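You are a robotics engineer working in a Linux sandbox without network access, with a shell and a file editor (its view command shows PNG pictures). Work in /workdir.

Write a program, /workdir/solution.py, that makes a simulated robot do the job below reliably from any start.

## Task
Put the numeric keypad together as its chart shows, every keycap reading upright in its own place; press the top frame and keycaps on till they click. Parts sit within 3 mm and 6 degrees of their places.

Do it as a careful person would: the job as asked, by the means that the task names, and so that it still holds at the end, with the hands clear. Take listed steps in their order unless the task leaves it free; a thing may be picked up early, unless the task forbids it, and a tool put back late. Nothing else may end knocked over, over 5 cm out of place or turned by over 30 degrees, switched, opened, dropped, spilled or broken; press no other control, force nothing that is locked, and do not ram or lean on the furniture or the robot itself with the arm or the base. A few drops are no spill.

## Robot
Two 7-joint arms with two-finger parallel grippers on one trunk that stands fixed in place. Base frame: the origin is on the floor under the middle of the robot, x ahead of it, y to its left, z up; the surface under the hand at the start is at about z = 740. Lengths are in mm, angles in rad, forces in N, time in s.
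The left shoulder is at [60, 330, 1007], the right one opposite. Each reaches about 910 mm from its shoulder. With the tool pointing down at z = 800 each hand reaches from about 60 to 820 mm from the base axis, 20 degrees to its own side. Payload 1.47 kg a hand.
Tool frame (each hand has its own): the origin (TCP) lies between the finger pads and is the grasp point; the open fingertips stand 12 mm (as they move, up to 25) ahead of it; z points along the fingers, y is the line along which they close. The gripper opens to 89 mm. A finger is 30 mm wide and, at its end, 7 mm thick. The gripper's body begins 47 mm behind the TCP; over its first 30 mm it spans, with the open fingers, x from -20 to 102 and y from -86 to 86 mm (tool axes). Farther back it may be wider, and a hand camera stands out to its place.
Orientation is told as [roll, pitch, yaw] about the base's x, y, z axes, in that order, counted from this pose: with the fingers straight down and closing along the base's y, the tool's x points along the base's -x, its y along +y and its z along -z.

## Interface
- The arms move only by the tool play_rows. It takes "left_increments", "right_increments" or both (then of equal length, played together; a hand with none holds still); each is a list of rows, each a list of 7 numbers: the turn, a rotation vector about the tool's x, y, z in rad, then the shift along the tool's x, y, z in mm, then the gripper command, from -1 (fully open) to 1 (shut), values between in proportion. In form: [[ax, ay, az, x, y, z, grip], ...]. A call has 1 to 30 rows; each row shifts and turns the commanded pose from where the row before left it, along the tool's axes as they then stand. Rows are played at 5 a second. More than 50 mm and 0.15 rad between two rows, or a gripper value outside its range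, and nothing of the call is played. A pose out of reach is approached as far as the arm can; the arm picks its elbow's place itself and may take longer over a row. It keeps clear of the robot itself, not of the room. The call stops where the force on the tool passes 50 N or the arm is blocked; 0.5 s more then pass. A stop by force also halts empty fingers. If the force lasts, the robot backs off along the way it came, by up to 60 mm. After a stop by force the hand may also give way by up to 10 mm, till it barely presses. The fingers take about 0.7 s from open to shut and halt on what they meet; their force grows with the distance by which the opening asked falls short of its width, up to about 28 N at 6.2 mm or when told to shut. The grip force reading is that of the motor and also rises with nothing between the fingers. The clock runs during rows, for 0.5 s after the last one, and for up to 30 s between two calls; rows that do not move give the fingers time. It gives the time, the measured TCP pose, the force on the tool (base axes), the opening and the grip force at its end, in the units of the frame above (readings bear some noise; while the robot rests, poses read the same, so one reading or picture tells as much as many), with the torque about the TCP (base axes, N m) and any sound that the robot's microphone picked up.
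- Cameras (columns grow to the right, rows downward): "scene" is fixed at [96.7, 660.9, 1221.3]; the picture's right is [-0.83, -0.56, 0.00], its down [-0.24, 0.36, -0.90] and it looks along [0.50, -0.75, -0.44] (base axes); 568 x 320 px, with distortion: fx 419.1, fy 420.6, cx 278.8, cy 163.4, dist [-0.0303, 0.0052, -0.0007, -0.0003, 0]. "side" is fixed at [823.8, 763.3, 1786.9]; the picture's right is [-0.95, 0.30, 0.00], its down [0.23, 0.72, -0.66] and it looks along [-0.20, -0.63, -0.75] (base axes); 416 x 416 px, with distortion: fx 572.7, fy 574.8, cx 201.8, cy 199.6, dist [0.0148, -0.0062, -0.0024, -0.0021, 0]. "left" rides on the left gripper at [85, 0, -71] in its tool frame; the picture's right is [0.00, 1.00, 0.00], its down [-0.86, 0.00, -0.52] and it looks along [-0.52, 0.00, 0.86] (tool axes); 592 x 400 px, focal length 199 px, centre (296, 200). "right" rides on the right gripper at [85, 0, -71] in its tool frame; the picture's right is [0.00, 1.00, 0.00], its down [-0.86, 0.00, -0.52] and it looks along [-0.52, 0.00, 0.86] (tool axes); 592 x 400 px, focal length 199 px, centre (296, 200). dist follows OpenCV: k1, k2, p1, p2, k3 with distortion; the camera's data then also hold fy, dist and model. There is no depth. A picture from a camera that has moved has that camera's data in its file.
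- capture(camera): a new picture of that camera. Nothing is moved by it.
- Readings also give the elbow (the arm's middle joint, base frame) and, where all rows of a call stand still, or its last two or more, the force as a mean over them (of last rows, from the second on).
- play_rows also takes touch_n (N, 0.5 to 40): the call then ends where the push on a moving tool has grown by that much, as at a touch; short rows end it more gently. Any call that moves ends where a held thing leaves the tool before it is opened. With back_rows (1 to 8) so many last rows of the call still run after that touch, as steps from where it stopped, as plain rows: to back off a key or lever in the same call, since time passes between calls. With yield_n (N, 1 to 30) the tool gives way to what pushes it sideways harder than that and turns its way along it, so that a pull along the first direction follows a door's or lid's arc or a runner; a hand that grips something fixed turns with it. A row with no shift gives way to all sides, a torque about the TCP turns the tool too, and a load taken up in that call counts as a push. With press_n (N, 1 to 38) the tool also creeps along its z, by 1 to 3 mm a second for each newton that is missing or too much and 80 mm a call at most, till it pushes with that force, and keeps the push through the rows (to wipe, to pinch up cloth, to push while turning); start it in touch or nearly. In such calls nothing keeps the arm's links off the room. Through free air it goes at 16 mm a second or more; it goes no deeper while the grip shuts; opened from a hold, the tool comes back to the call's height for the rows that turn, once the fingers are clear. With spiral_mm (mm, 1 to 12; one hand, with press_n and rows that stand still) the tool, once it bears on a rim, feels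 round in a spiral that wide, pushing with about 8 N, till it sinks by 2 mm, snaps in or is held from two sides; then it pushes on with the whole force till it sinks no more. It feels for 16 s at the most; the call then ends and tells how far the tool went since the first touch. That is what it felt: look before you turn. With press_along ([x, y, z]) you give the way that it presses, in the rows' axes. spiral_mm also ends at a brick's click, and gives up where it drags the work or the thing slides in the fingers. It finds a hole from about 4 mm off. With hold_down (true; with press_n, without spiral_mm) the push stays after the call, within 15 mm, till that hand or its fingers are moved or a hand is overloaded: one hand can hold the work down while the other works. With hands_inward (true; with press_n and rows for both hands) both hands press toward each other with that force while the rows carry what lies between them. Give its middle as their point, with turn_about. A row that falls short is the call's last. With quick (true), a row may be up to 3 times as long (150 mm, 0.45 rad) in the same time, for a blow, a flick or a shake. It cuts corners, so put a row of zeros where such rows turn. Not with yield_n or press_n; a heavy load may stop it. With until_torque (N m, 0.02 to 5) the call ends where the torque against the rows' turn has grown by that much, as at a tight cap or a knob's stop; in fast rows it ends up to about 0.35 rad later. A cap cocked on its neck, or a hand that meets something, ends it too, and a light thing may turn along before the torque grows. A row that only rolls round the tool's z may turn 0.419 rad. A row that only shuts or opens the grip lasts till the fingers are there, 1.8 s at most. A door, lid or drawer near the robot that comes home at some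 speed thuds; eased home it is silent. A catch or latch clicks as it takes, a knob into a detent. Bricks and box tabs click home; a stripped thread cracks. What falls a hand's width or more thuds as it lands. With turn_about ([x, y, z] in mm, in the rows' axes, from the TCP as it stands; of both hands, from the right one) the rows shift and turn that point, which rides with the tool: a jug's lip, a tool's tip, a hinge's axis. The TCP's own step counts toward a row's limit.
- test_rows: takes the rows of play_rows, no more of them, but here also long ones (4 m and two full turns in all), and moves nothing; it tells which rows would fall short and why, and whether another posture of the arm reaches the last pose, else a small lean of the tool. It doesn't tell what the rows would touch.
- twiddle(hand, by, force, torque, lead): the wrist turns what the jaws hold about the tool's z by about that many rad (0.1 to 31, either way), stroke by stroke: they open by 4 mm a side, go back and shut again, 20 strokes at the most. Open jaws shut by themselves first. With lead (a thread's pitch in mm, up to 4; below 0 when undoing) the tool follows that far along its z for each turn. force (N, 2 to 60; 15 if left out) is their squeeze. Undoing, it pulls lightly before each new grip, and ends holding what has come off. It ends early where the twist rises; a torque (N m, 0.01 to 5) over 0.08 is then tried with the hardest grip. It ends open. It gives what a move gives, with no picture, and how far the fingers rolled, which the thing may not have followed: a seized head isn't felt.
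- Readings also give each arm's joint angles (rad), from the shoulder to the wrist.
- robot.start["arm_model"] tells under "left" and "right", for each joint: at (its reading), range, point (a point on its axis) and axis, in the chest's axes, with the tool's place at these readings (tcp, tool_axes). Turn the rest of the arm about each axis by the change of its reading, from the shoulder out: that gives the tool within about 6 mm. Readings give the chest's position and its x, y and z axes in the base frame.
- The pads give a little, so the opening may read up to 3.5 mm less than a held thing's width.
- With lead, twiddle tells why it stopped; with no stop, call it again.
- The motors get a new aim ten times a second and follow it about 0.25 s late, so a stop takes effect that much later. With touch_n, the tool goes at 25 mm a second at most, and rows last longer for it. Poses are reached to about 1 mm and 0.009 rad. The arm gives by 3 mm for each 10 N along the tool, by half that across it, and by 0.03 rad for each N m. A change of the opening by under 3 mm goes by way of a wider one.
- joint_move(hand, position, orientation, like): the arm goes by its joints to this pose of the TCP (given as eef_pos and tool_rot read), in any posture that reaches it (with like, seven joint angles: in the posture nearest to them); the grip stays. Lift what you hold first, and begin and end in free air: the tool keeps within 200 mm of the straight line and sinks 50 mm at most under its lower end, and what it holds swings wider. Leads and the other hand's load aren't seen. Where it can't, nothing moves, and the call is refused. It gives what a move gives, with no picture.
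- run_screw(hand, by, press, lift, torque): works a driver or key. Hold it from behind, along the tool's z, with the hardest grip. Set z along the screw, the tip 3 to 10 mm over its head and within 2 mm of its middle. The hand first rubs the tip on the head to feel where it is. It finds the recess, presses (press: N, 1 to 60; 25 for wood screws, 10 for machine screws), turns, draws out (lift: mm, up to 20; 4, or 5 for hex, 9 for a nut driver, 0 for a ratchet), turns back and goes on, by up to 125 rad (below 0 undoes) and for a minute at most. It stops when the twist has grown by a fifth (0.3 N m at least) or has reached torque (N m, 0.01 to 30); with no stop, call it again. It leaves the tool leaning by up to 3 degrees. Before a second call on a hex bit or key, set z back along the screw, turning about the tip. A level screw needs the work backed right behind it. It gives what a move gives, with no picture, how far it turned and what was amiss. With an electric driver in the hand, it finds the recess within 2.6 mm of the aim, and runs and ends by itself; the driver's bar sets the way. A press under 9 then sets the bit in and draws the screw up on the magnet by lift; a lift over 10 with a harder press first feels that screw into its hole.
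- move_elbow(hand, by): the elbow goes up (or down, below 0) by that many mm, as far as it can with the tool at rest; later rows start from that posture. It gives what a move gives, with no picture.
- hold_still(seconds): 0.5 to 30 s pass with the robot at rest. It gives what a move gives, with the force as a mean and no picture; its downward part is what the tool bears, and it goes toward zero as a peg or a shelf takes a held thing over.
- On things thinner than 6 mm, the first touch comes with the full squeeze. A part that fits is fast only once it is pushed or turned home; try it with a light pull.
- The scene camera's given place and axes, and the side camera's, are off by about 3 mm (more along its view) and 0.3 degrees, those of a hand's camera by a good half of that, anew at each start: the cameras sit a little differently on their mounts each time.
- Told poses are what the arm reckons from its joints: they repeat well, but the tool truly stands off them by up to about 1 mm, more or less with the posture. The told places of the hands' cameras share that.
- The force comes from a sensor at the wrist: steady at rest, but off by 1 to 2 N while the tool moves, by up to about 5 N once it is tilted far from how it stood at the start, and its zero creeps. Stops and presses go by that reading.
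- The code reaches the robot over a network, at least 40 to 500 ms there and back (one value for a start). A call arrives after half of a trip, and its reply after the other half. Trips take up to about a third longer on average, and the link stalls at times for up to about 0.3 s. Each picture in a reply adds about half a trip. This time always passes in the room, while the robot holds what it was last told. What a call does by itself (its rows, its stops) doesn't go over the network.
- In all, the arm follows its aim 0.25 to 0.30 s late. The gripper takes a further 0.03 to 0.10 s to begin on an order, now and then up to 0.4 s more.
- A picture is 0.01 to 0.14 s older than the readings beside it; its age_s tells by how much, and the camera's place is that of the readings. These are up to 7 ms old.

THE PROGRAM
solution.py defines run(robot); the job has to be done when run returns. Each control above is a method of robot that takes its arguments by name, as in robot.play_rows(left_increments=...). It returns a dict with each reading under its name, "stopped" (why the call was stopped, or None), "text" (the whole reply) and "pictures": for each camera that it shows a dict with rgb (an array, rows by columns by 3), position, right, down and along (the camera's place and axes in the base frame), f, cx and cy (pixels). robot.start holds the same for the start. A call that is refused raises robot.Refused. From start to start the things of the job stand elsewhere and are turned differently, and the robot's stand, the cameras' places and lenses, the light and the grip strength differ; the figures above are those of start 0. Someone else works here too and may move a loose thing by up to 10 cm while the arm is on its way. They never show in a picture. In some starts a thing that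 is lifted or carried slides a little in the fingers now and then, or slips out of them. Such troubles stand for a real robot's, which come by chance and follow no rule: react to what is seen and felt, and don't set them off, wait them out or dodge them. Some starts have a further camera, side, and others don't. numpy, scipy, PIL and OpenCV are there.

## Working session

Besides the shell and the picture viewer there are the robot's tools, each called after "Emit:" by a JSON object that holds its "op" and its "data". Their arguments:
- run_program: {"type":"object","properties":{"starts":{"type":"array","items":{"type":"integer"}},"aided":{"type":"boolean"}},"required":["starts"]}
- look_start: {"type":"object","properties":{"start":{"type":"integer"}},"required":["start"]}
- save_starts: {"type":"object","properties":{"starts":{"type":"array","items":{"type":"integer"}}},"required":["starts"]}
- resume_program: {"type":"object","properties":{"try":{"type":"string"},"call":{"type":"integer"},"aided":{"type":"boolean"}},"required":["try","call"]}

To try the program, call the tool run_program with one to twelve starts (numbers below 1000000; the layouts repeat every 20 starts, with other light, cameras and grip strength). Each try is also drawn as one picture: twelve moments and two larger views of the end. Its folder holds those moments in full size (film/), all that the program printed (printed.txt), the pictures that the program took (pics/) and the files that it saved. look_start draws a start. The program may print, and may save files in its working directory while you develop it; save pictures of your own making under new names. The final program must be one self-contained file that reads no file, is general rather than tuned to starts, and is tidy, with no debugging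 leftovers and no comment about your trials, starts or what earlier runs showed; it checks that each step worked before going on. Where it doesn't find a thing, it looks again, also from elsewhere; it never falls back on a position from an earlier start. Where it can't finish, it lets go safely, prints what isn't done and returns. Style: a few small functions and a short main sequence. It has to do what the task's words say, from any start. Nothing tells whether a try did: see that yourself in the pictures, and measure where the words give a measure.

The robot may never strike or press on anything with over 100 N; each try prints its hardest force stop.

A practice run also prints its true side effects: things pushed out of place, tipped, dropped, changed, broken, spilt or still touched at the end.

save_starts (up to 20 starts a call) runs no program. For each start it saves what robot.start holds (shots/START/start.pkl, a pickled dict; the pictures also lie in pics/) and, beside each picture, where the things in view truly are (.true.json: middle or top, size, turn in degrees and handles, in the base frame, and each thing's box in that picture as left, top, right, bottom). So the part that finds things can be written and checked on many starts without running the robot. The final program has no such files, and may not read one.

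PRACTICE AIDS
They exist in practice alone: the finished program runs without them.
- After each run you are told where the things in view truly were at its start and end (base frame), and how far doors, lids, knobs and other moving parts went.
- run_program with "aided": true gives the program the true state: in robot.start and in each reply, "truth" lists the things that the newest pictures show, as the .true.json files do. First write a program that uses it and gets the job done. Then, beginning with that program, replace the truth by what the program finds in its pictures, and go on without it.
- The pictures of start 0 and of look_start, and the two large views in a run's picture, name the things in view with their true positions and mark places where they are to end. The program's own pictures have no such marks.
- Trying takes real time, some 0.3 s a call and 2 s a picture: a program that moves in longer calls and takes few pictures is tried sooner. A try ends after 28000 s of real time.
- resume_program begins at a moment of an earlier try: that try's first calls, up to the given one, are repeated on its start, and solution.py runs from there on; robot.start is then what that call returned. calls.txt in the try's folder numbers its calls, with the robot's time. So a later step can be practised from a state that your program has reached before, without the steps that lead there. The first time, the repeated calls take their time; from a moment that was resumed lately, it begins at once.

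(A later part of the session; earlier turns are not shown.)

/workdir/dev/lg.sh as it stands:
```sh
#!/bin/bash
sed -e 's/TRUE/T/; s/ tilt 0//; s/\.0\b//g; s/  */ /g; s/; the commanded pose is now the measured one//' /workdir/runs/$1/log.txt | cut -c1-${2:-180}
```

Emit:
{"op": "run_program", "data": {"starts": [200,201,202,203,204,205,206,207,208,209]}}

```text
start 200: the program ran to its end; ended at 820 s after 538 calls; force stops 0; side effects: none; picture: runs/025_start200/film.png
truly, at the start (base frame, mm): keypad case middle [572.0, -60.0, 749.0], turned -90.0 degrees; switch board middle [554.0, -229.0, 746.0], turned -114.0 degrees; top frame middle [659.0, -402.0, 750.0], turned 108.0 degrees; seven keycap middle [478.0, 57.0, 746.0], turned -103.0 degrees; eight keycap middle [677.0, 76.0, 746.0], turned -29.0 degrees; nine keycap middle [505.0, 244.0, 746.0], turned 69.0 degrees; four keycap middle [546.0, 148.0, 746.0], turned -2.0 degrees; five keycap middle [614.0, 185.0, 746.0], turned -23.0 degrees; six keycap middle [717.0, 7.0, 746.0], turned -80.0 degrees; one keycap middle [549.0, 76.0, 746.0], turned -32.0 degrees; two keycap middle [571.0, 35.0, 746.0], turned -84.0 degrees; three keycap middle [398.0, 190.0, 746.0], turned -178.0 degrees; zero keycap middle [663.0, 144.0, 746.0], turned -79.0 degrees; plus keycap middle [445.0, -28.0, 746.0], turned 2.0 degrees; equals keycap middle [747.0, 163.0, 746.0], turned -53.0 degrees; enter keycap middle [690.0, -161.0, 746.0], turned -153.0 degrees
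truly, at the end (base frame, mm): keypad case middle [572.0, -60.0, 749.0], turned -89.0 degrees; switch board middle [567.0, -60.0, 758.0], turned -89.0 degrees; top frame middle [572.0, -60.0, 765.0], turned -89.0 degrees; seven keycap middle [615.0, -34.0, 767.0], turned -90.0 degrees; eight keycap middle [615.0, -60.0, 767.0], turned -90.0 degrees; nine keycap middle [616.0, -86.0, 767.0], turned -90.0 degrees; four keycap middle [589.0, -34.0, 767.0], turned -90.0 degrees; five keycap middle [589.0, -60.0, 767.0], turned -89.0 degrees; six keycap middle [590.0, -86.0, 767.0], turned -89.0 degrees; one keycap middle [563.0, -34.0, 767.0], turned -90.0 degrees; two keycap middle [563.0, -60.0, 767.0], turned -90.0 degrees; three keycap middle [564.0, -86.0, 767.0], turned -89.0 degrees; zero keycap middle [537.0, -35.0, 767.0], turned -89.0 degrees; plus keycap middle [537.0, -61.0, 767.0], turned -90.0 degrees; equals keycap middle [538.0, -87.0, 767.0], turned -89.0 degrees; enter keycap middle [511.0, -61.0, 767.0], turned -90.0 degrees
[538] the keypad is together

start 201: the program ran to its end; ended at 867 s after 569 calls; force stops 0; side effects: none; picture: runs/025_start201/film.png
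truly, at the start (base frame, mm): keypad case middle [532.0, -147.0, 749.0], turned -177.0 degrees; switch board middle [589.0, -306.0, 746.0], turned -88.0 degrees; top frame middle [542.0, -503.0, 750.0], turned -123.0 degrees; seven keycap middle [647.0, -112.0, 746.0], turned -143.0 degrees; eight keycap middle [526.0, 105.0, 746.0], turned 36.0 degrees; nine keycap middle [678.0, -28.0, 746.0], turned -11.0 degrees; four keycap middle [610.0, 101.0, 746.0], turned -27.0 degrees; five keycap middle [657.0, 87.0, 746.0], turned -146.0 degrees; six keycap middle [425.0, 129.0, 746.0], turned -15.0 degrees; one keycap middle [379.0, -127.0, 746.0], turned 38.0 degrees; two keycap middle [685.0, 38.0, 746.0], turned 107.0 degrees; three keycap middle [446.0, -275.0, 746.0], turned -5.0 degrees; zero keycap middle [646.0, 172.0, 746.0], turned 6.0 degrees; plus keycap middle [497.0, 194.0, 746.0], turned 22.0 degrees; equals keycap middle [704.0, 136.0, 746.0], turned 74.0 degrees; enter keycap middle [584.0, -19.0, 746.0], turned -32.0 degrees
truly, at the end (base frame, mm): keypad case middle [530.0, -147.0, 749.0], turned -177.0 degrees; switch board middle [529.0, -143.0, 758.0], turned -177.0 degrees; top frame middle [530.0, -147.0, 765.0], turned -176.0 degrees; seven keycap middle [558.0, -190.0, 767.0], turned -176.0 degrees; eight keycap middle [532.0, -191.0, 767.0], turned -177.0 degrees; nine keycap middle [506.0, -193.0, 767.0], turned -176.0 degrees; four keycap middle [556.0, -164.0, 767.0], turned -176.0 degrees; five keycap middle [530.0, -165.0, 767.0], turned -176.0 degrees; six keycap middle [504.0, -167.0, 767.0], turned -176.0 degrees; one keycap middle [555.0, -138.0, 767.0], turned -176.0 degrees; two keycap middle [529.0, -139.0, 767.0],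 turned -177.0 degrees; three keycap middle [503.0, -141.0, 767.0], turned -176.0 degrees; zero keycap middle [553.0, -112.0, 767.0], turned -176.0 degrees; plus keycap middle [527.0, -113.0, 767.0], turned -176.0 degrees; equals keycap middle [501.0, -115.0, 767.0], turned -176.0 degrees; enter keycap middle [526.0, -87.0, 767.0], turned -176.0 degrees
[57] setback: switch board did not go home
[569] the keypad is together

start 202: the program ran to its end; ended at 855 s after 597 calls; force stops 0; side effects: none; picture: runs/025_start202/film.png
truly, at the start (base frame, mm): keypad case middle [572.0, -160.0, 749.0], turned -90.0 degrees; switch board middle [476.0, -284.0, 746.0], turned -101.0 degrees; top frame middle [650.0, -355.0, 750.0], turned -14.0 degrees; seven keycap middle [401.0, -122.0, 746.0], turned -36.0 degrees; eight keycap middle [690.0, -99.0, 746.0], turned -79.0 degrees; nine keycap middle [731.0, 49.0, 746.0], turned -2.0 degrees; four keycap middle [642.0, -72.0, 746.0], turned 160.0 degrees; five keycap middle [671.0, 60.0, 746.0], turned -22.0 degrees; six keycap middle [432.0, -82.0, 746.0], turned -124.0 degrees; one keycap middle [604.0, 225.0, 746.0], turned 93.0 degrees; two keycap middle [572.0, 97.0, 746.0], turned -35.0 degrees; three keycap middle [629.0, 178.0, 746.0], turned 143.0 degrees; zero keycap middle [432.0, 71.0, 746.0], turned -100.0 degrees; plus keycap middle [524.0, -45.0, 746.0], turned -159.0 degrees; equals keycap middle [618.0, 50.0, 746.0], turned -23.0 degrees; enter keycap middle [581.0, 0.0, 746.0], turned -150.0 degrees
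truly, at the end (base frame, mm): keypad case middle [572.0, -161.0, 749.0], turned -89.0 degrees; switch board middle [567.0, -161.0, 758.0], turned -89.0 degrees; top frame middle [572.0, -161.0, 765.0], turned -89.0 degrees; seven keycap middle [615.0, -134.0, 767.0], turned -89.0 degrees; eight keycap middle [615.0, -160.0, 767.0], turned -89.0 degrees; nine keycap middle [616.0, -186.0, 767.0], turned -90.0 degrees; four keycap middle [589.0, -135.0, 767.0], turned -88.0 degrees; five keycap middle [589.0, -161.0, 767.0], turned -88.0 degrees; six keycap middle [590.0, -187.0, 767.0], turned -89.0 degrees; one keycap middle [563.0, -135.0, 767.0], turned -89.0 degrees; two keycap middle [563.0, -161.0, 767.0], turned -88.0 degrees; three keycap middle [564.0, -187.0, 767.0], turned -88.0 degrees; zero keycap middle [537.0, -136.0, 767.0], turned -89.0 degrees; plus keycap middle [537.0, -162.0, 767.0], turned -89.0 degrees; equals keycap middle [538.0, -188.0, 767.0], turned -89.0 degrees; enter keycap middle [511.0, -162.0, 767.0], turned -88.0 degrees
[41] setback: stopped in row 4 (right hand): the held thing left the tool; the commanded pose is now the measured one
[158] setback: 7 did not go home
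[300] setback: stopped in row 8 (right hand): the held thing left the tool; the commanded pose is now the measured one
[597] the keypad is together

start 203: the program ran to its end; ended at 670 s after 474 calls; force stops 0; side effects: none; picture: runs/025_start203/film.png
truly, at the start (base frame, mm): keypad case middle [591.0, -272.0, 749.0], turned -99.0 degrees; switch board middle [390.0, -432.0, 746.0], turned -174.0 degrees; top frame middle [599.0, -588.0, 750.0], turned 151.0 degrees; seven keycap middle [492.0, -25.0, 746.0], turned 135.0 degrees; eight keycap middle [571.0, -68.0, 746.0], turned 131.0 degrees; nine keycap middle [573.0, -166.0, 746.0], turned -99.0 degrees; four keycap middle [462.0, -121.0, 746.0], turned 23.0 degrees; five keycap middle [583.0, -115.0, 746.0], turned 15.0 degrees; six keycap middle [647.0, -180.0, 746.0], turned 47.0 degrees; one keycap middle [797.0, 29.0, 746.0], turned -44.0 degrees; two keycap middle [648.0, -124.0, 746.0], turned 161.0 degrees; three keycap middle [432.0, -57.0, 746.0], turned 69.0 degrees; zero keycap middle [547.0, 129.0, 746.0], turned 132.0 degrees; plus keycap middle [708.0, 117.0, 746.0], turned 77.0 degrees; equals keycap middle [609.0, 23.0, 746.0], turned -129.0 degrees; enter keycap middle [629.0, -25.0, 746.0], turned -160.0 degrees
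truly, at the end (base frame, mm): keypad case middle [588.0, -272.0, 749.0], turned -98.0 degrees; switch board middle [583.0, -272.0, 758.0], turned -98.0 degrees; top frame middle [588.0, -272.0, 765.0], turned -99.0 degrees; seven keycap middle [634.0, -253.0, 767.0], turned -98.0 degrees; eight keycap middle [631.0, -279.0, 767.0], turned -98.0 degrees; nine keycap middle [627.0, -305.0, 767.0], turned -99.0 degrees; four keycap middle [609.0, -250.0, 767.0], turned -99.0 degrees; five keycap middle [605.0, -275.0, 767.0], turned -99.0 degrees; six keycap middle [601.0, -301.0, 767.0], turned -99.0 degrees; one keycap middle [583.0, -246.0, 767.0], turned -99.0 degrees; two keycap middle [579.0, -272.0, 767.0], turned -98.0 degrees; three keycap middle [575.0, -297.0, 767.0], turned -98.0 degrees; zero keycap middle [557.0, -242.0, 767.0], turned -98.0 degrees; plus keycap middle [554.0, -268.0, 767.0], turned -99.0 degrees; equals keycap middle [550.0, -294.0, 767.0], turned -99.0 degrees; enter keycap middle [528.0, -264.0, 767.0], turned -98.0 degrees
[474] the keypad is together

start 204: the program ran to its end; ended at 669 s after 483 calls; force stops 0; side effects: none; picture: runs/025_start204/film.png
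truly, at the start (base frame, mm): keypad case middle [411.0, -314.0, 749.0], turned 83.0 degrees; switch board middle [667.0, -405.0, 746.0], turned 119.0 degrees; top frame middle [638.0, -587.0, 750.0], turned 61.0 degrees; seven keycap middle [753.0, -166.0, 746.0], turned -176.0 degrees; eight keycap middle [563.0, 52.0, 746.0], turned 140.0 degrees; nine keycap middle [493.0, -52.0, 746.0], turned 44.0 degrees; four keycap middle [688.0, 103.0, 746.0], turned -75.0 degrees; five keycap middle [663.0, -186.0, 746.0], turned -117.0 degrees; six keycap middle [712.0, -168.0, 746.0], turned 66.0 degrees; one keycap middle [475.0, -212.0, 746.0], turned 13.0 degrees; two keycap middle [608.0, -135.0, 746.0], turned -5.0 degrees; three keycap middle [737.0, -266.0, 746.0], turned 158.0 degrees; zero keycap middle [819.0, 21.0, 746.0], turned 37.0 degrees; plus keycap middle [474.0, -124.0, 746.0], turned -107.0 degrees; equals keycap middle [554.0, -165.0, 746.0], turned -142.0 degrees; enter keycap middle [675.0, -57.0, 746.0], turned 151.0 degrees
truly, at the end (base frame, mm): keypad case middle [410.0, -312.0, 749.0], turned 83.0 degrees; switch board middle [413.0, -313.0, 758.0], turned 83.0 degrees; top frame middle [410.0, -312.0, 765.0], turned 83.0 degrees; seven keycap middle [362.0, -332.0, 767.0], turned 83.0 degrees; eight keycap middle [366.0, -307.0, 767.0], turned 83.0 degrees; nine keycap middle [369.0, -281.0, 767.0], turned 83.0 degrees; four keycap middle [388.0, -336.0, 767.0], turned 82.0 degrees; five keycap middle [391.0, -310.0, 767.0], turned 83.0 degrees; six keycap middle [395.0, -284.0, 767.0], turned 83.0 degrees; one keycap middle [414.0, -339.0, 767.0], turned 83.0 degrees; two keycap middle [417.0, -313.0, 767.0], turned 83.0 degrees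; three keycap middle [421.0, -288.0, 767.0], turned 83.0 degrees; zero keycap middle [440.0, -342.0, 767.0], turned 83.0 degrees; plus keycap middle [443.0, -317.0, 767.0], turned 83.0 degrees; equals keycap middle [446.0, -291.0, 767.0], turned 83.0 degrees; enter keycap middle [469.0, -320.0, 767.0], turned 83.0 degrees
[483] the keypad is together

start 205: the program ran to its end; ended at 991 s after 626 calls; force stops 0; side effects: none; picture: runs/025_start205/film.png
truly, at the start (base frame, mm): keypad case middle [407.0, -160.0, 749.0], turned 16.0 degrees; switch board middle [648.0, -240.0, 746.0], turned -161.0 degrees; top frame middle [538.0, -548.0, 750.0], turned -20.0 degrees; seven keycap middle [302.0, -23.0, 746.0], turned -60.0 degrees; eight keycap middle [537.0, -193.0, 746.0], turned -16.0 degrees; nine keycap middle [562.0, -22.0, 746.0], turned -145.0 degrees; four keycap middle [526.0, -421.0, 746.0], turned -54.0 degrees; five keycap middle [510.0, -46.0, 746.0], turned 1.0 degrees; six keycap middle [522.0, 77.0, 746.0], turned 175.0 degrees; one keycap middle [730.0, -42.0, 746.0], turned -32.0 degrees; two keycap middle [684.0, -37.0, 746.0], turned 1.0 degrees; three keycap middle [404.0, 111.0, 746.0], turned 179.0 degrees; zero keycap middle [598.0, 41.0, 746.0], turned 43.0 degrees; plus keycap middle [555.0, -127.0, 746.0], turned -18.0 degrees; equals keycap middle [528.0, -312.0, 746.0], turned 40.0 degrees; enter keycap middle [650.0, 139.0, 746.0], turned -175.0 degrees
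truly, at the end (base frame, mm): keypad case middle [405.0, -161.0, 749.0], turned 18.0 degrees; switch board middle [406.0, -165.0, 758.0], turned 18.0 degrees; top frame middle [405.0, -161.0, 765.0], turned 18.0 degrees; seven keycap middle [366.0, -128.0, 767.0], turned 18.0 degrees; eight keycap middle [391.0, -120.0, 767.0], turned 18.0 degrees; nine keycap middle [416.0, -112.0, 767.0], turned 19.0 degrees; four keycap middle [374.0, -152.0, 767.0], turned 18.0 degrees; five keycap middle [399.0, -144.0, 767.0], turned 18.0 degrees; six keycap middle [424.0, -136.0, 767.0], turned 18.0 degrees; one keycap middle [382.0, -177.0, 767.0], turned 18.0 degrees; two keycap middle [407.0, -169.0, 767.0], turned 18.0 degrees; three keycap middle [432.0, -161.0, 767.0], turned 18.0 degrees; zero keycap middle [390.0, -202.0, 767.0], turned 18.0 degrees; plus keycap middle [415.0, -194.0, 767.0], turned 18.0 degrees; equals keycap middle [440.0, -186.0, 767.0], turned 18.0 degrees; enter keycap middle [423.0, -219.0, 767.0], turned 18.0 degrees
[217] setback: 5 sits badly in the fingers
[300] setback: stopped in row 8 (right hand): the held thing left the tool; the commanded pose is now the measured one
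[478] setback: 3 sits badly in the fingers
[626] the keypad is together

start 206: the program ran to its end; ended at 1157 s after 776 calls; force stops 0; side effects: none; picture: runs/025_start206/film.png
truly, at the start (base frame, mm): keypad case middle [657.0, -144.0, 749.0], turned -76.0 degrees; switch board middle [491.0, -293.0, 746.0], turned -89.0 degrees; top frame middle [577.0, -507.0, 750.0], turned 36.0 degrees; seven keycap middle [394.0, 168.0, 746.0], turned 155.0 degrees; eight keycap middle [545.0, 242.0, 746.0], turned 162.0 degrees; nine keycap middle [734.0, 34.0, 746.0], turned -110.0 degrees; four keycap middle [649.0, 24.0, 746.0], turned 6.0 degrees; five keycap middle [526.0, -133.0, 746.0], turned -126.0 degrees; six keycap middle [484.0, -74.0, 746.0], turned -93.0 degrees; one keycap middle [634.0, -47.0, 746.0], turned -104.0 degrees; two keycap middle [378.0, -108.0, 746.0], turned -46.0 degrees; three keycap middle [513.0, 36.0, 746.0], turned -27.0 degrees; zero keycap middle [438.0, -102.0, 746.0], turned 28.0 degrees; plus keycap middle [831.0, 136.0, 746.0], turned 75.0 degrees; equals keycap middle [598.0, 164.0, 746.0], turned -122.0 degrees; enter keycap middle [657.0, 88.0, 746.0], turned -168.0 degrees
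truly, at the end (base frame, mm): keypad case middle [653.0, -149.0, 749.0], turned -73.0 degrees; switch board middle [649.0, -151.0, 758.0], turned -73.0 degrees; top frame middle [653.0, -149.0, 765.0], turned -73.0 degrees; seven keycap middle [687.0, -112.0, 767.0], turned -74.0 degrees; eight keycap middle [695.0, -137.0, 767.0], turned -73.0 degrees; nine keycap middle [702.0, -162.0, 767.0], turned -74.0 degrees; four keycap middle [662.0, -119.0, 767.0], turned -74.0 degrees; five keycap middle [670.0, -144.0, 767.0], turned -73.0 degrees; six keycap middle [677.0, -169.0, 767.0], turned -74.0 degrees; one keycap middle [638.0, -127.0, 767.0], turned -73.0 degrees; two keycap middle [645.0, -152.0, 767.0], turned -73.0 degrees; three keycap middle [652.0, -177.0, 767.0], turned -73.0 degrees; zero keycap middle [613.0, -134.0, 767.0], turned -74.0 degrees; plus keycap middle [620.0, -159.0, 767.0], turned -74.0 degrees; equals keycap middle [627.0, -184.0, 767.0], turned -74.0 degrees; enter keycap middle [595.0, -166.0, 767.0], turned -73.0 degrees
[359] setback: stopped in row 2 (left hand): the held thing left the tool; the commanded pose is now the measured one
[447] setback: stopped in row 13 (right hand): the held thing left the tool; the commanded pose is now the measured one
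[481] setback: the fingers met something beside 7
[515] setback: the fingers met something beside 7
[574] setback: the fingers met something beside 7
[683] setback: stopped in row 9 (right hand): the held thing left the tool; the commanded pose is now the measured one
[776] the keypad is together

start 207: the program ran to its end; ended at 1031 s after 704 calls; force stops 0; side effects: none; picture: runs/025_start207/film.png
truly, at the start (base frame, mm): keypad case middle [553.0, -128.0, 749.0], turned 178.0 degrees; switch board middle [477.0, -314.0, 746.0], turned -116.0 degrees; top frame middle [424.0, -510.0, 750.0], turned -36.0 degrees; seven keycap middle [676.0, -110.0, 746.0], turned -57.0 degrees; eight keycap middle [452.0, -102.0, 746.0], turned -71.0 degrees; nine keycap middle [540.0, 249.0, 746.0], turned 171.0 degrees; four keycap middle [660.0, 17.0, 746.0], turned 42.0 degrees; five keycap middle [599.0, 13.0, 746.0], turned 43.0 degrees; six keycap middle [577.0, 95.0, 746.0], turned -50.0 degrees; one keycap middle [620.0, 67.0, 746.0], turned -167.0 degrees; two keycap middle [466.0, -22.0, 746.0], turned 109.0 degrees; three keycap middle [442.0, 143.0, 746.0], turned -96.0 degrees; zero keycap middle [674.0, 67.0, 746.0], turned 122.0 degrees; plus keycap middle [695.0, 199.0, 746.0], turned 121.0 degrees; equals keycap middle [660.0, -298.0, 746.0], turned 16.0 degrees; enter keycap middle [444.0, 198.0, 746.0], turned 7.0 degrees
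truly, at the end (base frame, mm): keypad case middle [551.0, -134.0, 749.0], turned -179.0 degrees; switch board middle [551.0, -129.0, 758.0], turned -179.0 degrees; top frame middle [551.0, -134.0, 765.0], turned -179.0 degrees; seven keycap middle [578.0, -177.0, 767.0], turned -179.0 degrees; eight keycap middle [552.0, -177.0, 767.0], turned -179.0 degrees; nine keycap middle [526.0, -178.0, 767.0], turned -180.0 degrees; four keycap middle [578.0, -151.0, 767.0], turned -180.0 degrees; five keycap middle [552.0, -151.0, 767.0], turned -179.0 degrees; six keycap middle [526.0, -152.0, 767.0], turned -179.0 degrees; one keycap middle [577.0, -125.0, 767.0], turned -179.0 degrees; two keycap middle [551.0, -125.0, 767.0], turned -178.0 degrees; three keycap middle [525.0, -126.0, 767.0], turned -179.0 degrees; zero keycap middle [577.0, -99.0, 767.0], turned -179.0 degrees; plus keycap middle [551.0, -99.0, 767.0], turned -179.0 degrees; equals keycap middle [525.0, -100.0, 767.0], turned -179.0 degrees; enter keycap middle [550.0, -73.0, 767.0], turned -179.0 degrees
[117] setback: stopped in row 9 (right hand): the held thing left the tool; the commanded pose is now the measured one
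[489] setback: stopped in row 13 (right hand): the held thing left the tool; the commanded pose is now the measured one
[704] the keypad is together

start 208: the program ran to its end; ended at 953 s after 640 calls; force stops 0; side effects: none; picture: runs/025_start208/film.png
truly, at the start (base frame, mm): keypad case middle [551.0, -225.0, 749.0], turned -91.0 degrees; switch board middle [559.0, -414.0, 746.0], turned 75.0 degrees; top frame middle [564.0, -598.0, 750.0], turned 102.0 degrees; seven keycap middle [340.0, -194.0, 746.0], turned 130.0 degrees; eight keycap middle [463.0, 122.0, 746.0], turned -144.0 degrees; nine keycap middle [648.0, -48.0, 746.0], turned -132.0 degrees; four keycap middle [682.0, -306.0, 746.0], turned -48.0 degrees; five keycap middle [579.0, -78.0, 746.0], turned -144.0 degrees; six keycap middle [393.0, 18.0, 746.0], turned -109.0 degrees; one keycap middle [505.0, -87.0, 746.0], turned 171.0 degrees; two keycap middle [705.0, -38.0, 746.0], turned 13.0 degrees; three keycap middle [678.0, 132.0, 746.0], turned -98.0 degrees; zero keycap middle [440.0, -88.0, 746.0], turned -135.0 degrees; plus keycap middle [654.0, -94.0, 746.0], turned 6.0 degrees; equals keycap middle [564.0, 65.0, 746.0], turned -66.0 degrees; enter keycap middle [708.0, 29.0, 746.0], turned -33.0 degrees
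truly, at the end (base frame, mm): keypad case middle [551.0, -224.0, 749.0], turned -91.0 degrees; switch board middle [546.0, -225.0, 758.0], turned -91.0 degrees; top frame middle [551.0, -224.0, 765.0], turned -91.0 degrees; seven keycap middle [595.0, -200.0, 767.0], turned -91.0 degrees; eight keycap middle [594.0, -226.0, 767.0], turned -91.0 degrees; nine keycap middle [594.0, -252.0, 767.0], turned -91.0 degrees; four keycap middle [569.0, -199.0, 767.0], turned -91.0 degrees; five keycap middle [568.0, -225.0, 767.0], turned -91.0 degrees; six keycap middle [568.0, -251.0, 767.0], turned -91.0 degrees; one keycap middle [543.0, -199.0, 767.0], turned -91.0 degrees; two keycap middle [542.0, -225.0, 767.0], turned -91.0 degrees; three keycap middle [542.0, -251.0, 767.0], turned -91.0 degrees; zero keycap middle [517.0, -198.0, 767.0], turned -90.0 degrees; plus keycap middle [516.0, -224.0, 767.0], turned -91.0 degrees; equals keycap middle [516.0, -250.0, 767.0], turned -91.0 degrees; enter keycap middle [490.0, -223.0, 767.0], turned -91.0 degrees
[41] setback: stopped in row 4 (right hand): the held thing left the tool; the commanded pose is now the measured one
[87] setback: switch board did not go home
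[488] setback: stopped in row 7 (left hand): the held thing left the tool; the commanded pose is now the measured one
[538] setback: ENTER did not go home
[640] the keypad is together

start 209: the program ran to its end; ended at 876 s after 533 calls; force stops 0; side effects: none; picture: runs/025_start209/film.png
truly, at the start (base frame, mm): keypad case middle [698.0, -133.0, 749.0], turned 8.0 degrees; switch board middle [514.0, -287.0, 746.0], turned -84.0 degrees; top frame middle [593.0, -472.0, 750.0], turned 171.0 degrees; seven keycap middle [421.0, 66.0, 746.0], turned -45.0 degrees; eight keycap middle [657.0, 134.0, 746.0], turned 118.0 degrees; nine keycap middle [518.0, 94.0, 746.0], turned -154.0 degrees; four keycap middle [496.0, -181.0, 746.0], turned -168.0 degrees; five keycap middle [403.0, 107.0, 746.0], turned 31.0 degrees; six keycap middle [639.0, -4.0, 746.0], turned 137.0 degrees; one keycap middle [708.0, 212.0, 746.0], turned -88.0 degrees; two keycap middle [733.0, 66.0, 746.0], turned 90.0 degrees; three keycap middle [561.0, -86.0, 746.0], turned 72.0 degrees; zero keycap middle [571.0, -176.0, 746.0], turned -24.0 degrees; plus keycap middle [676.0, 52.0, 746.0], turned -175.0 degrees; equals keycap middle [632.0, 49.0, 746.0], turned -129.0 degrees; enter keycap middle [539.0, 16.0, 746.0], turned 22.0 degrees
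truly, at the end (base frame, mm): keypad case middle [696.0, -134.0, 749.0], turned 8.0 degrees; switch board middle [696.0, -138.0, 758.0], turned 8.0 degrees; top frame middle [696.0, -134.0, 765.0], turned 8.0 degrees; seven keycap middle [664.0, -94.0, 767.0], turned 9.0 degrees; eight keycap middle [690.0, -91.0, 767.0], turned 8.0 degrees; nine keycap middle [715.0, -87.0, 767.0], turned 8.0 degrees; four keycap middle [668.0, -120.0, 767.0], turned 8.0 degrees; five keycap middle [693.0, -116.0, 767.0], turned 8.0 degrees; six keycap middle [719.0, -113.0, 767.0], turned 8.0 degrees; one keycap middle [671.0, -146.0, 767.0], turned 8.0 degrees; two keycap middle [697.0, -142.0, 767.0], turned 8.0 degrees; three keycap middle [723.0, -139.0, 767.0], turned 8.0 degrees; zero keycap middle [675.0, -172.0, 767.0], turned 7.0 degrees; plus keycap middle [700.0, -168.0, 767.0], turned 8.0 degrees; equals keycap middle [726.0, -164.0, 767.0], turned 8.0 degrees; enter keycap middle [704.0, -194.0, 767.0], turned 8.0 degrees
[40] setback: the fingers missed switch board
[533] the keypad is together
```

```bash
cd /workdir/runs; ls 025_start206 | grep -v '^v[0-9]' ; grep -l "truly" -r 025_start206 | head; cd ../dev; python3 st.py 025 | cut -c1-220 | tail -70
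```

```text
calls.txt
film
film.png
fits.pkl
log.txt
map1.png
map2.png
map3.png
map4.png
map5.png
map6.png
map7.png
map8.png
pics
printed.txt
solution.py
start200 [49 80s] insert switch board h=4.5 op 66 seat (568.2,-60,752|-89.9,0,0) 
start201 [50 84s] insert switch board h=5.3 op 65.9 seat (532.3,-142.8,752|-177.3,0,0) 
start201 [53 88s] insert switch board h=6.7 op 65.9 seat (532.3,-142.8,752|-177.3,0,0) 
start201 [56 91s] insert switch board h=5.4 op 65.9 seat (532.3,-142.8,752|-177.3,0,0) 
start201 [102 162s] insert switch board h=4.7 op 65.9 seat (532.2,-142.7,752|-177,0,0) 
start201 [105 166s] insert switch board h=5.9 op 65.9 seat (532.2,-142.7,752|-177,0,0) 
start202 [63 100s] locate 13 switch board 2 (471.4,-154,740|-88.6,0,0) -> (465.1,-153.1,745.8|91.6,-4.4,-3.5) 0.24 
start202 [79 130s] insert switch board h=4.6 op 66 seat (567.2,-158.6,752|-89.8,0,0) 
start202 [82 133s] insert switch board h=6.1 op 66 seat (567.2,-158.6,752|-89.8,0,0) 
start202 [158 235s] insert 7 h=6.1 op 0 seat (615.1,-132.6,761|-89.9,0,0) 
start203 [49 77s] insert switch board h=4.2 op 66 seat (586.7,-272.3,752|-99,0,0) 
start204 [224 312s] insert = h=2.6 op 17.3 seat (447.6,-291,761|83.2,0,0) 
start204 [257 360s] insert 7 h=2.5 op 16.1 seat (363.4,-332.7,761|83,0,0) 
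start205 [557 872s] read 80 [652.1 141.53 740. ] -> ENTER (651.7,141.1,740|-174.7,0,0) 0.884 
start206 [447 674s] call right {} (644.7,-89.1,812|-179.3,0.2,0) F [ 0.5 -2. -0.5] [0.18 0.02] op 0 22.5 stopped in row 13 (right hand): the held thing left th
start207 [502 741s] call right {} (507.9,-70.6,828.6|-24.5,0.3,-0.1) F [ 0.1 -0.1 -0.3] [0.03 0. ] op 18.1 27.7 None {'heard': 'pop'}
start208 [77 131s] edges 15 switch board (544.4,-222.1,779.2|-91.5,0.1,0.5) off [-3.12 0.38 -1.27] [-0.02 0.11 0.53] 0.53
start208 [80 135s] insert switch board h=6.8 op 66 seat (547.3,-222.7,752|-91.4,0,0) 
start208 [83 139s] insert switch board h=7.3 op 66 seat (547.3,-222.7,752|-91.4,0,0) 
start208 [86 142s] insert switch board h=5.4 op 66 seat (547.3,-222.7,752|-91.4,0,0) 
start208 [305 475s] insert 1 h=2.9 op 16.4 seat (543.9,-196.4,761|-91.2,0,0) 
start208 [531 801s] insert ENTER h=6.8 op 16.4 seat (490.5,-222,761|-91.2,0,0) 
start208 [534 805s] insert ENTER h=6.1 op 16.4 seat (490.5,-222,761|-91.2,0,0) 
start208 [537 808s] insert ENTER h=6.7 op 16.4 seat (490.5,-222,761|-91.2,0,0) 
start209 [249 408s] insert ENTER h=4.5 op 16.8 seat (705.7,-193.1,761|7.9,0,0) 
{('press_n', '18', 'snap'): 4, ('press_n', '11', 'snap'): 125, ('touch_n', '4', 'snap'): 8, ('cpu', 'start200'): 48, ('cpu', 'start201'): 53, ('touch_n', '4', 'thud'): 1, ('press_n', '22', 'snap'): 2, ('touch_n', '2', 's
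h [-0.8   0.46  1.4   3.42  7.3 ] read [0.643  0.9396 0.967  0.986 ]
```

View /workdir/runs/025_start206/film.png

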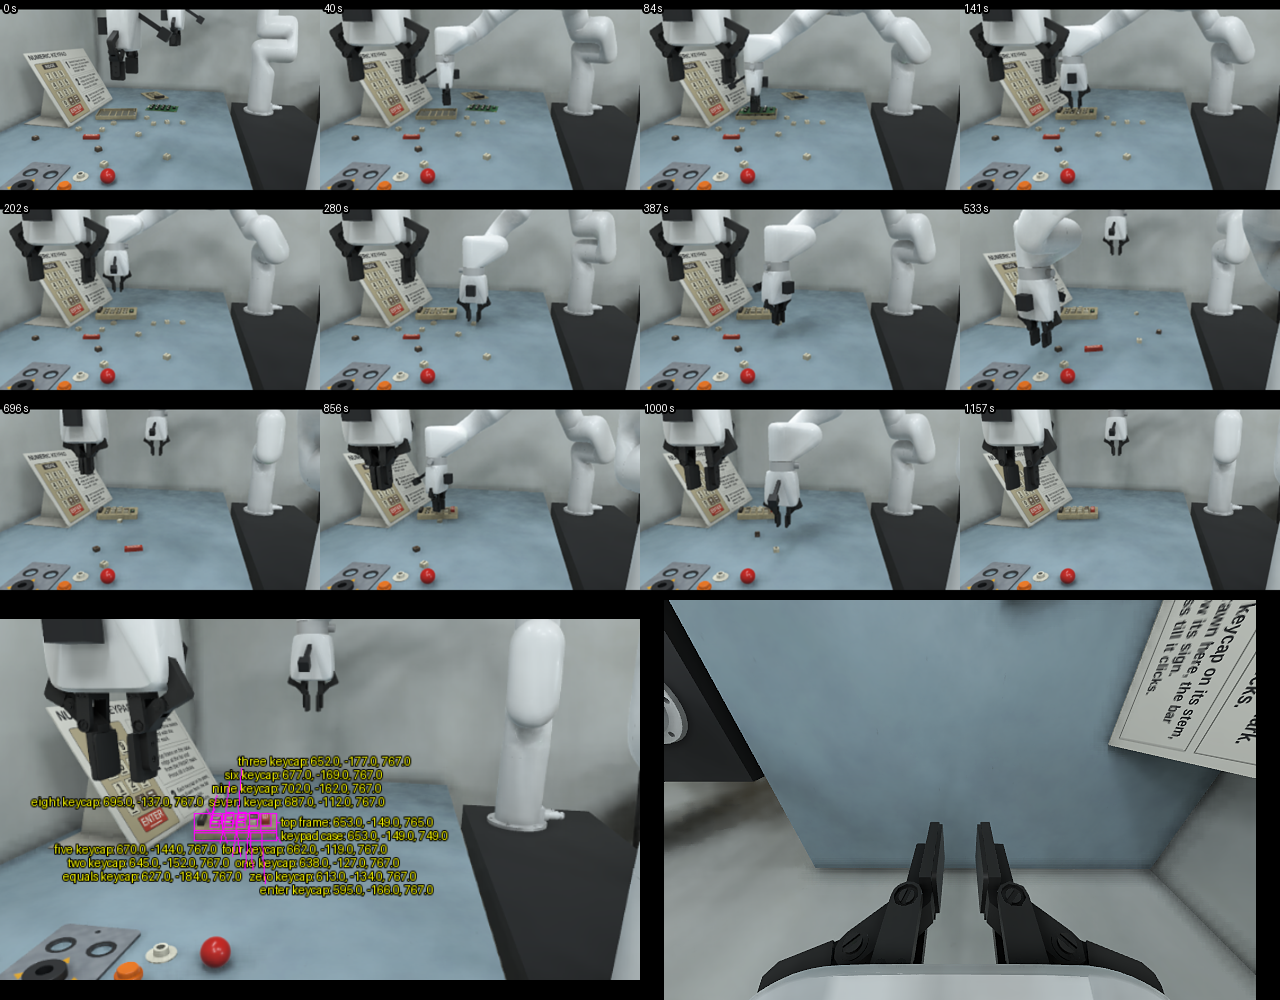

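```bash
cd /workdir/dev; for s in 200 201 202 203 204 205 206 207 208 209; do echo == $s; ./lg.sh 025_start$s 170 | grep -E "mount|(held|insert|picked|edges).*switch board" | cut -d']' -f2-; done
```

```text
== 200
 mount [ 1.4 -1.55 -0.19] [ 0.18 -3.22 -1.89] (571.9,-60.2,740|-89.9,0,0) 0.09
 picked right switch board [ 3 66 0 0 0] tool (562.2,-232.8,802.8|155.6,0.1,-0.1) op 66 27.8 
 edges 10 switch board (566.7,-60.3,779.6|-90.2,-0.6,-0.4) off [-0.56 -0.17 -0.3 ] [-0.07 -0.44 -0.35] 0.91
 held 10 switch board (9.6,0.2,-23.3|89.9,-0.4,-0.4) op 66 case (572.2,-60,740|-89.9,0,0)
 insert switch board h=4.5 op 66 seat (568.2,-60,752|-89.9,0,0) 
 insert switch board h=0.4 op 66 seat (568.2,-60,752|-89.9,0,0) 
 edges 11 switch board (568.1,-60.2,752|-89.9,-0.2,-0.2) off [-0.14 -0.19 -0.04] [ 0.04 -0.2 -0.16] 1.00
== 201
 mount [-1.28 2.45 0.54] [-0.14 0.03 -0.04] (532.4,-146.7,740|-177.3,0,0) 0.09
 picked right switch board [ 3 66 0 0 0] tool (598.5,-305.8,803.5|-177.8,-0,-0.1) op 65.9 27.5 
 edges 10 switch board (531.6,-143.6,779.5|-177.1,-0.1,0.4) off [-0.1 -0.68 -0.71] [0.24 0.01 0.29] 0.82
 held 10 switch board (8.3,0.1,-23.7|90.2,0,0.3) op 65.9 case (532.5,-146.8,740|-177.3,0,0)
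 insert switch board h=5.3 op 65.9 seat (532.3,-142.8,752|-177.3,0,0) 
 insert switch board h=6.7 op 65.9 seat (532.3,-142.8,752|-177.3,0,0) 
 insert switch board h=5.4 op 65.9 seat (532.3,-142.8,752|-177.3,0,0) 
 picked right switch board [ 3 66 0 0 0] tool (394.9,6.6,803.2|-178.8,0.1,0) op 65.9 27.9 
 edges 17 switch board (530.9,-142.3,779|-177,-0.1,0) off [-0.35 -0.11 -0.68] [ 0.23 -0.12 -0.1 ] 0.82
 held 17 switch board (8.9,0.4,-23.7|90.2,-0.1,-0.1) op 65.9 case (532.4,-146.7,740|-177,0,0)
 insert switch board h=4.7 op 65.9 seat (532.2,-142.7,752|-177,0,0) 
 insert switch board h=5.9 op 65.9 seat (532.2,-142.7,752|-177,0,0) 
 insert switch board h=0.4 op 65.9 seat (532.2,-142.7,752|-177,0,0) 
 edges 18 switch board (532.3,-142.7,752.6|-176.5,-0,0.1) off [ 0.17 -0.08 0.59] [ 0.47 -0.02 0.09] 0.94
== 202
 mount [-0.68 1.72 0.59] [2.16 0.29 0.17] (571,-158.6,740|-89.9,0,0) 0.14
 picked right switch board [ 3 66 0 0 0] tool (484.3,-285,803.5|169.5,0,0.3) op 66 27.8 
 picked right switch board [ 3 66 0 0 0] tool (478.8,-153.3,821.1|-178.6,3.8,0.2) op 66 27.6 
 edges 15 switch board (567.6,-157.6,780.4|-90,-0,0.3) off [1.01 0.76 0.46] [ 0.05 -0.12 0.34] 0.77
 held 15 switch board (8,-0.8,-22.5|90.1,-0.1,0.3) op 66 case (571.2,-158.6,740|-89.8,0,0)
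 insert switch board h=4.6 op 66 seat (567.2,-158.6,752|-89.8,0,0) 
 insert switch board h=6.1 op 66 seat (567.2,-158.6,752|-89.8,0,0) 
 insert switch board h=0.5 op 66 seat (567.2,-158.6,752|-89.8,0,0) 
 edges 16 switch board (566.4,-158.9,752.5|-89.9,-0.2,-0.2) off [-0.81 -0.34 0.49] [-0.05 -0.19 -0.15] 0.94
== 203
 mount [1.59 0.23 2.47] [ 1.36 -1.55 -0.8 ] (590.6,-273.1,740|-98.9,0,0) 0.23
 picked right switch board [ 3 66 0 0 0] tool (390.2,-440.8,802.7|95.9,0.1,-0.1) op 66 27.8 
 edges 10 switch board (585.7,-271.5,779|-99.1,-0,0.2) off [-0.7 0.29 -1.17] [-0.23 -0.02 0.35] 0.85
 held 10 switch board (9.7,-0.2,-24.2|89.8,-0,0.3) op 66 case (590.6,-272.9,740|-99,0,0)
 insert switch board h=4.2 op 66 seat (586.7,-272.3,752|-99,0,0) 
 insert switch board h=0.3 op 66 seat (586.7,-272.3,752|-99,0,0) 
 edges 11 switch board (585.3,-272.7,752.5|-99,-0.2,0.2) off [-1.39 -0.46 0.46] [ 0.04 -0.15 0.2 ] 0.94
== 204
 mount [ 0.95 -0.62 -0.2 ] [ 2.94 -1.86 -1.02] (410.6,-312.6,740|82.8,0,0) 0.14
 picked right switch board [ 1 66 0 0 0] tool (658.4,-407.9,803.2|-151.3,0,-0.1) op 66 28.2 
 edges 10 switch board (414.8,-313.8,777.2|82.5,-0.3,0.2) off [ 0.44 -0.06 -1.28] [-0.09 -0.09 -0.11] 0.79
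 held 10 switch board (-9.5,0,-24.3|-90.1,-0.1,-0.1) op 66 case (410.7,-312.9,740|82.8,0,0)
 insert switch board h=0.3 op 66 seat (414.7,-313.4,752|82.8,0,0) 
 edges 11 switch board (414.5,-312.8,752.3|83,0,0.2) off [-0.22 0.61 0.3 ] [0.28 0.02 0.22] 0.96
== 205
 mount [-0.36 0.83 -2.38] [1.3 0.89 0.47] (406.6,-159.5,740|16.2,0,0) 0.08
 picked right switch board [ 3 66 0 0 0] tool (649.7,-247.7,803.3|109.2,-0.1,0) op 65.9 27.7 
 edges 10 switch board (407.5,-161.7,780|16.6,-0.1,0.6) off [-0.31 0.79 -0.22] [-0.04 0.01 0.41] 0.79
 held 10 switch board (8.2,-0.1,-23.2|90,0,0.4) op 65.9 case (406.7,-159.1,740|16.3,0,0)
 insert switch board h=0.7 op 65.9 seat (407.9,-162.9,752|16.3,0,0) 
 edges 11 switch board (407.9,-162.9,752.1|16.3,0.2,-0.3) off [0.02 0.06 0.14] [-0.07 0.22 -0.25] 0.81
== 206
 mount [ 0.15 -1.18 1.24] [-0.71 1.25 0.77] (657.8,-144.8,740|-76.2,0,0) 0.15
 picked right switch board [ 3 66 0 0 0] tool (501.9,-293.2,803.5|-179.5,0.1,0.1) op 66 27.8 
 edges 10 switch board (652.8,-145.5,779.8|-75.9,-0.1,-0.3) off [-0.28 -0.42 0.05] [-0. 0.09 -0.03] 0.86
 held 10 switch board (9.4,0.3,-23|90,0.1,-0) op 66 case (657.9,-144.9,740|-76,0,0)
 insert switch board h=0.5 op 66 seat (654.1,-145.8,752|-76,0,0) 
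 edges 11 switch board (654.4,-145.6,752.7|-75.9,-0.4,-0.3) off [0.32 0.19 0.73] [ 0.06 -0.38 -0.26] 0.92
== 207
 mount [-1.97 -0.1 -2.88] [0.77 0.32 0.02] (553.2,-127.3,740|177.9,0,0) 0.26
 picked right switch board [ 3 66 0 0 0] tool (484.4,-317.1,803.8|154.3,-0.1,0.1) op 65.9 27.8 
 edges 10 switch board (553.7,-123.8,779.4|177.9,0,-0.1) off [ 0.36 0.02 -0.5 ] [-0.24 0. 0.03] 0.85
 held 10 switch board (9,-0.4,-23.5|89.8,0,0) op 65.9 case (552.9,-127.5,740|178,0,0)
 insert switch board h=0.6 op 65.9 seat (553,-123.5,752|178,0,0) 
 edges 11 switch board (553.4,-123.3,752.4|177.9,-0.1,0) off [0.34 0.25 0.4 ] [-0.09 -0.13 0.03] 1.00
== 208
 mount [ 1.36 0.82 -1.06] [3.09 0.09 0.1 ] (551.2,-222.7,740|-91.4,0,0) 0.09
 picked right switch board [ 1 66 0 0 0] tool (550.5,-408.8,803.5|165.5,0,0) op 66 28.2 
 edges 15 switch board (544.4,-222.1,779.2|-91.5,0.1,0.5) off [-3.12 0.38 -1.27] [-0.02 0.11 0.53] 0.53
 held 15 switch board (-12.1,0.3,-24.3|-90,0.1,0.5) op 66 case (551.3,-222.8,740|-91.4,0,0)
 insert switch board h=6.8 op 66 seat (547.3,-222.7,752|-91.4,0,0) 
 insert switch board h=7.3 op 66 seat (547.3,-222.7,752|-91.4,0,0) 
 insert switch board h=5.4 op 66 seat (547.3,-222.7,752|-91.4,0,0) 
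 picked right switch board [ 3 66 0 0 0] tool (380.5,-501.4,803.3|17.9,0.1,-0.1) op 66 27.5 
 edges 22 switch board (548.4,-222.3,779.2|-91.3,0.1,-0.1) off [ 1.13 -0.08 -0.84] [-0.27 -0.06 -0.07] 0.87
 held 22 switch board (7.9,0.1,-23.8|89.7,-0.1,-0.1) op 66 case (551.3,-222.8,740|-91.2,0,0)
 insert switch board h=0.3 op 66 seat (547.3,-222.7,752|-91.2,0,0) 
 edges 23 switch board (547.8,-222.8,752.6|-91.3,-0.2,-0.2) off [ 0.53 -0.13 0.56] [-0.07 -0.19 -0.17] 1.00
== 209
 mount [-0.88 0.84 0.87] [ 1.1 0.04 -0.02] (698.1,-132.4,740|7.7,0,0) 0.17
 picked right switch board [ 3 66 0 0 0] tool (426.2,-291,803.4|-173.3,-0.1,0) op 66 27.8 
 edges 15 switch board (698.7,-135.7,779.9|8,0.1,0) off [ 0.14 0.32 -0.28] [ 0.1 -0.01 0.04] 0.92
 held 15 switch board (8.7,0.2,-23.3|90.1,-0,0) op 66 case (698,-132.3,740|7.6,0,0)
 insert switch board h=0.5 op 66 seat (698.5,-136.3,752|7.6,0,0) 
 edges 16 switch board (698.8,-136.2,752.6|7.5,-0.2,-0.2) off [0.23 0.11 0.59] [-0.03 -0.17 -0.25] 0.88
```

```bash
cd /workdir/dev; ./lg.sh 025_start206 190 | awk -F'[][ ]' '$2>=440 && $2<=690' | grep -v "snap\|inplace"
```

```text
[446 671s] picked right 7 [ 3 17 0 0 0] tool (373.7,58.3,811.1|95.2,0,0) op 16.8 27.6 
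[447 674s] call right {} (644.7,-89.1,812|-179.3,0.2,0) F [ 0.5 -2. -0.5] [0.18 0.02] op 0 22.5 stopped in row 13 (right hand): the held thing left the tool {'heard': 'thud'}
[447 674s] PRINT setback: stopped in row 13 (right hand): the held thing left the tool
[473 708s] survey 4 12
[476 712s] read 66 [622.07 -77.88 740. ] -> 7 (621.1,-74.7,740|-97.5,0,0) 0.947 
[481 722s] PRINT setback: the fingers met something beside 7
[507 756s] survey 5 12
[510 760s] read 73 [621.75 -77.32 740. ] -> 7 (621,-74.8,740|-97.5,0,0) 0.944 
[515 770s] PRINT setback: the fingers met something beside 7
[542 804s] survey 6 10
[545 807s] read 80 [496.92 140.34 740. ] -> ENTER (498.7,139.5,740|-158.6,0,0) 0.936 
[552 820s] picked right ENTER [ 0 17 0 0 0] tool (498.7,139.5,811.1|-158.6,0,0) op 16.8 27.7 
[555 824s] held 81 ENTER (0.3,0.3,-31.1|0,0,0) 0.93 op 16.8 case (654,-147.6,740|-74.3,0,0)
[559 829s] insert ENTER h=1.5 op 16.8 seat (595.9,-163.9,761|-74.3,0,0) 
[560 832s] call right {'press_n': 11, 'yield_n': 2} (595.7,-162.7,793.2|-74.3,-0.2,0.3) F [-1.9 -0.3 11. ] [0.05 0.01] op 16.8 28.4 None 
[569 840s] read 83 [622.92 -77.68 740. ] -> 7 (621,-75.1,740|-97.8,0,0) 0.954 
[574 852s] PRINT setback: the fingers met something beside 7
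[599 884s] survey 7 9
[602 887s] read 90 [621.13 -75. 740. ] -> 7 (621,-74.8,740|-98.1,0,0) 0.943 
[609 901s] picked right 7 [ 3 17 0 0 0] tool (621,-74.8,811.1|171.9,0,0) op 17.2 28.5 
[612 903s] held 91 7 (0,-0,-31.1|90,0,0) 0.86 op 17.2 case (654.5,-149.1,740|-73.4,0,0)
[616 909s] insert 7 h=0.5 op 17.2 seat (688.9,-111.7,761|-73.4,0,0) 
[629 927s] read 93 [544.89 244.42 740. ] -> 8 (544.6,242.4,740|162,0,0) 0.975 
[636 939s] picked left 8 [ 3. 18. 0. 0. 0.] tool (544.6,242.4,811.1|72,0,0) op 16.8 28.1 
[643 950s] set_down left (488,146,740|-158.3,0,0) [ 0.1 0.23 0.31 2.25 -0.11 0.68 -0.7 ]
[646 953s] read 94 [578.91 300.91 740. ] -> 1 (583.3,283.1,740|96.7,0,0) 0.667 
[649 957s] read 95 [505.83 310.18 740. ] -> 8 (497.8,313.6,740|133.7,0,0) 0.678 
[652 961s] read 96 [578.39 362.95 740. ] -> 8 (570.9,358.4,740|68.4,0,0) 0.720 
[655 964s] read 97 [602.9 169.06 740. ] -> 9 (602.6,169.2,740|106.6,0,0) 0.652 
[655 964s] oblong 97 (601.2,168.3,740|56.3,0,0) (18.027755737304688, 18.027755737304688)
[662 977s] picked left a fallen keycap [ 0. 18.03 -20. 3.5 -0.35] tool (592.7,155.5,810.9|56.3,-20.1,0) op 17.6 27.6 
[664 983s] elbow left (573.6,71.1,779.7|107.1,51.5,-0.2) [ 286.9 452. 1155.9] [-0.68 0.96 1.08 2.16 0.73 0.06 -1.99]
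[665 984s] elbow left (575,71.5,770.9|107.1,51.5,-0.1) [ 291.1 453.8 1148. ] [-0.67 0.98 1.07 2.15 0.72 0.04 -2. ]
[666 985s] elbow left (573.6,71,770.8|107.1,51.5,-0.1) [ 291.1 453.8 1148. ] [-0.67 0.99 1.07 2.16 0.72 0.04 -2. ]
[669 991s] set_down left (578,58,740|107.3,0,0) [ 0.54 0.53 -0.09 1.78 0.06 0.83 -0.85]
[674 1000s] read 98 [488. 146. 740.] -> 8 (489.1,145.4,740|-158.4,0,0) 0.954 
[682 1016s] picked right 8 [ 3 17 0 0 0] tool (489.1,145.4,811.1|111.6,0,0) op 16.8 28.1 
[683 1018s] call right {} (616.7,-27.8,811.6|162.9,0.4,0.3) F [ 1.3 -2.4 0.1] [0.22 0.14] op 0 22.6 stopped in row 9 (right hand): the held thing left the tool 
[683 1018s] PRINT setback: stopped in row 9 (right hand): the held thing left the tool
```

```bash
cd /workdir/dev; ./lg.sh 025_start207 190 | awk -F'[][ ]' '$2>=480 && $2<=530' ; echo; ./lg.sh 025_start208 190 | awk -F'[][ ]' '$2>=515 && $2<=540'; cat dv.py mont.py
```

```text
[481 706s] read 64 [342. -64. 740.] -> + (342.2,-63.1,740|80.9,0,0) 0.987 
[488 719s] picked right + [ 1 17 0 0 0] tool (342.2,-63.1,811.1|170.9,0,0) op 16 27.4 
[489 722s] call right {} (543.3,-91.9,811.6|-96.2,0.1,0.1) F [ 0.6 -0.6 -0.3] [0.06 0.06] op 0 21.1 stopped in row 13 (right hand): the held thing left the tool 
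[489 722s] PRINT setback: stopped in row 13 (right hand): the held thing left the tool
[495 728s] oblong 65 (517.1,-73.2,740|-92,0,0) (25.00000762939453, 26.000041961669922)
[502 741s] call right {} (507.9,-70.6,828.6|-24.5,0.3,-0.1) F [ 0.1 -0.1 -0.3] [0.03 0. ] op 18.1 27.7 None {'heard': 'pop'}
[502 741s] picked right a stray keycap [ 0.75 23.52 -10. 0. 0. ] tool (508,-69,828.3|-24.5,0,0) op 18.1 27.7 
[509 753s] set_down right (428,-290,740|163.7,0,0) [-0.01 -0.03 0.13 2.58 0.01 0.59 -0.79]
[512 755s] inplace 66 11 
[528 772s] survey 4 11

[515 778s] survey 5 10
[518 783s] read 74 [323.61 -69.19 740. ] -> ENTER (330.5,-67,740|-100.9,0,0) 0.978 
[525 794s] picked right ENTER [ 0 17 0 0 0] tool (330.5,-67,811.1|-100.9,0,0) op 16.7 28 
[528 797s] held 75 ENTER (-1.8,0.7,-31.1|0,0,0) 0.94 op 16.4 case (550.8,-223.3,740|-91.2,0,0)
[531 801s] insert ENTER h=6.8 op 16.4 seat (490.5,-222,761|-91.2,0,0) 
[534 805s] insert ENTER h=6.1 op 16.4 seat (490.5,-222,761|-91.2,0,0) 
[537 808s] insert ENTER h=6.7 op 16.4 seat (490.5,-222,761|-91.2,0,0) 
[538 810s] PRINT setback: ENTER did not go home
import pickle,cv2,numpy as np,glob
from mont import mont
import main as M
np.set_printoptions(precision=3,suppress=True,linewidth=200)
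def rd(run): return sorted(glob.glob(f'/workdir/runs/{run}'))[-1]
def loadv(run,n):
    f=f'{rd(run)}/v{n:03}'; d=pickle.load(open(f+'.pkl','rb')); d['picture']['rgb']=cv2.imread(f+'.png')[...,::-1].copy()
    v=M.View(d['picture'],d['mount'],d['tool'],d['opening']); v.d=d; return v
def top(v,pose,w,h,res,z=0):
    xs=(np.arange(int(w*res))+.5)/res-w/2; ys=h/2-(np.arange(int(h*res))+.5)/res
    X,Y=np.meshgrid(xs,ys)
    uv=v.project(M.placed(pose,np.stack([X,Y,np.full_like(X,z)],-1)))
    return np.clip(cv2.remap(v.rgb,np.float32(uv),None,cv2.INTER_CUBIC),0,255).astype(np.uint8)[...,::-1].copy()
NAMES = dict(zip([*'0123456789+=','ENTER'], [n + ' keycap' for n in 'zero one two three four five six seven eight nine plus equals enter'.split()]))
import sys,cv2,numpy as np
def mont(ims,cols,out,scale=1):
    ims=[cv2.resize(i,None,fx=scale,fy=scale,interpolation=cv2.INTER_CUBIC if scale>1 else cv2.INTER_AREA) for i in ims]
    ims=[i if i.ndim==3 else cv2.cvtColor(i,cv2.COLOR_GRAY2BGR) for i in ims]
    h=max(i.shape[0] for i in ims);w=max(i.shape[1] for i in ims)
    M=np.zeros((h*((len(ims)+cols-1)//cols),w*cols,3),np.uint8)
    for k,i in enumerate(ims): M[k//cols*h:k//cols*h+i.shape[0],k%cols*w:k%cols*w+i.shape[1]]=i
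    cv2.imwrite(out,M)
if __name__=='__main__':
    mont([cv2.imread(f) for f in sys.argv[3:]],int(sys.argv[1]),'/tmp/m.png',float(sys.argv[2]))
```

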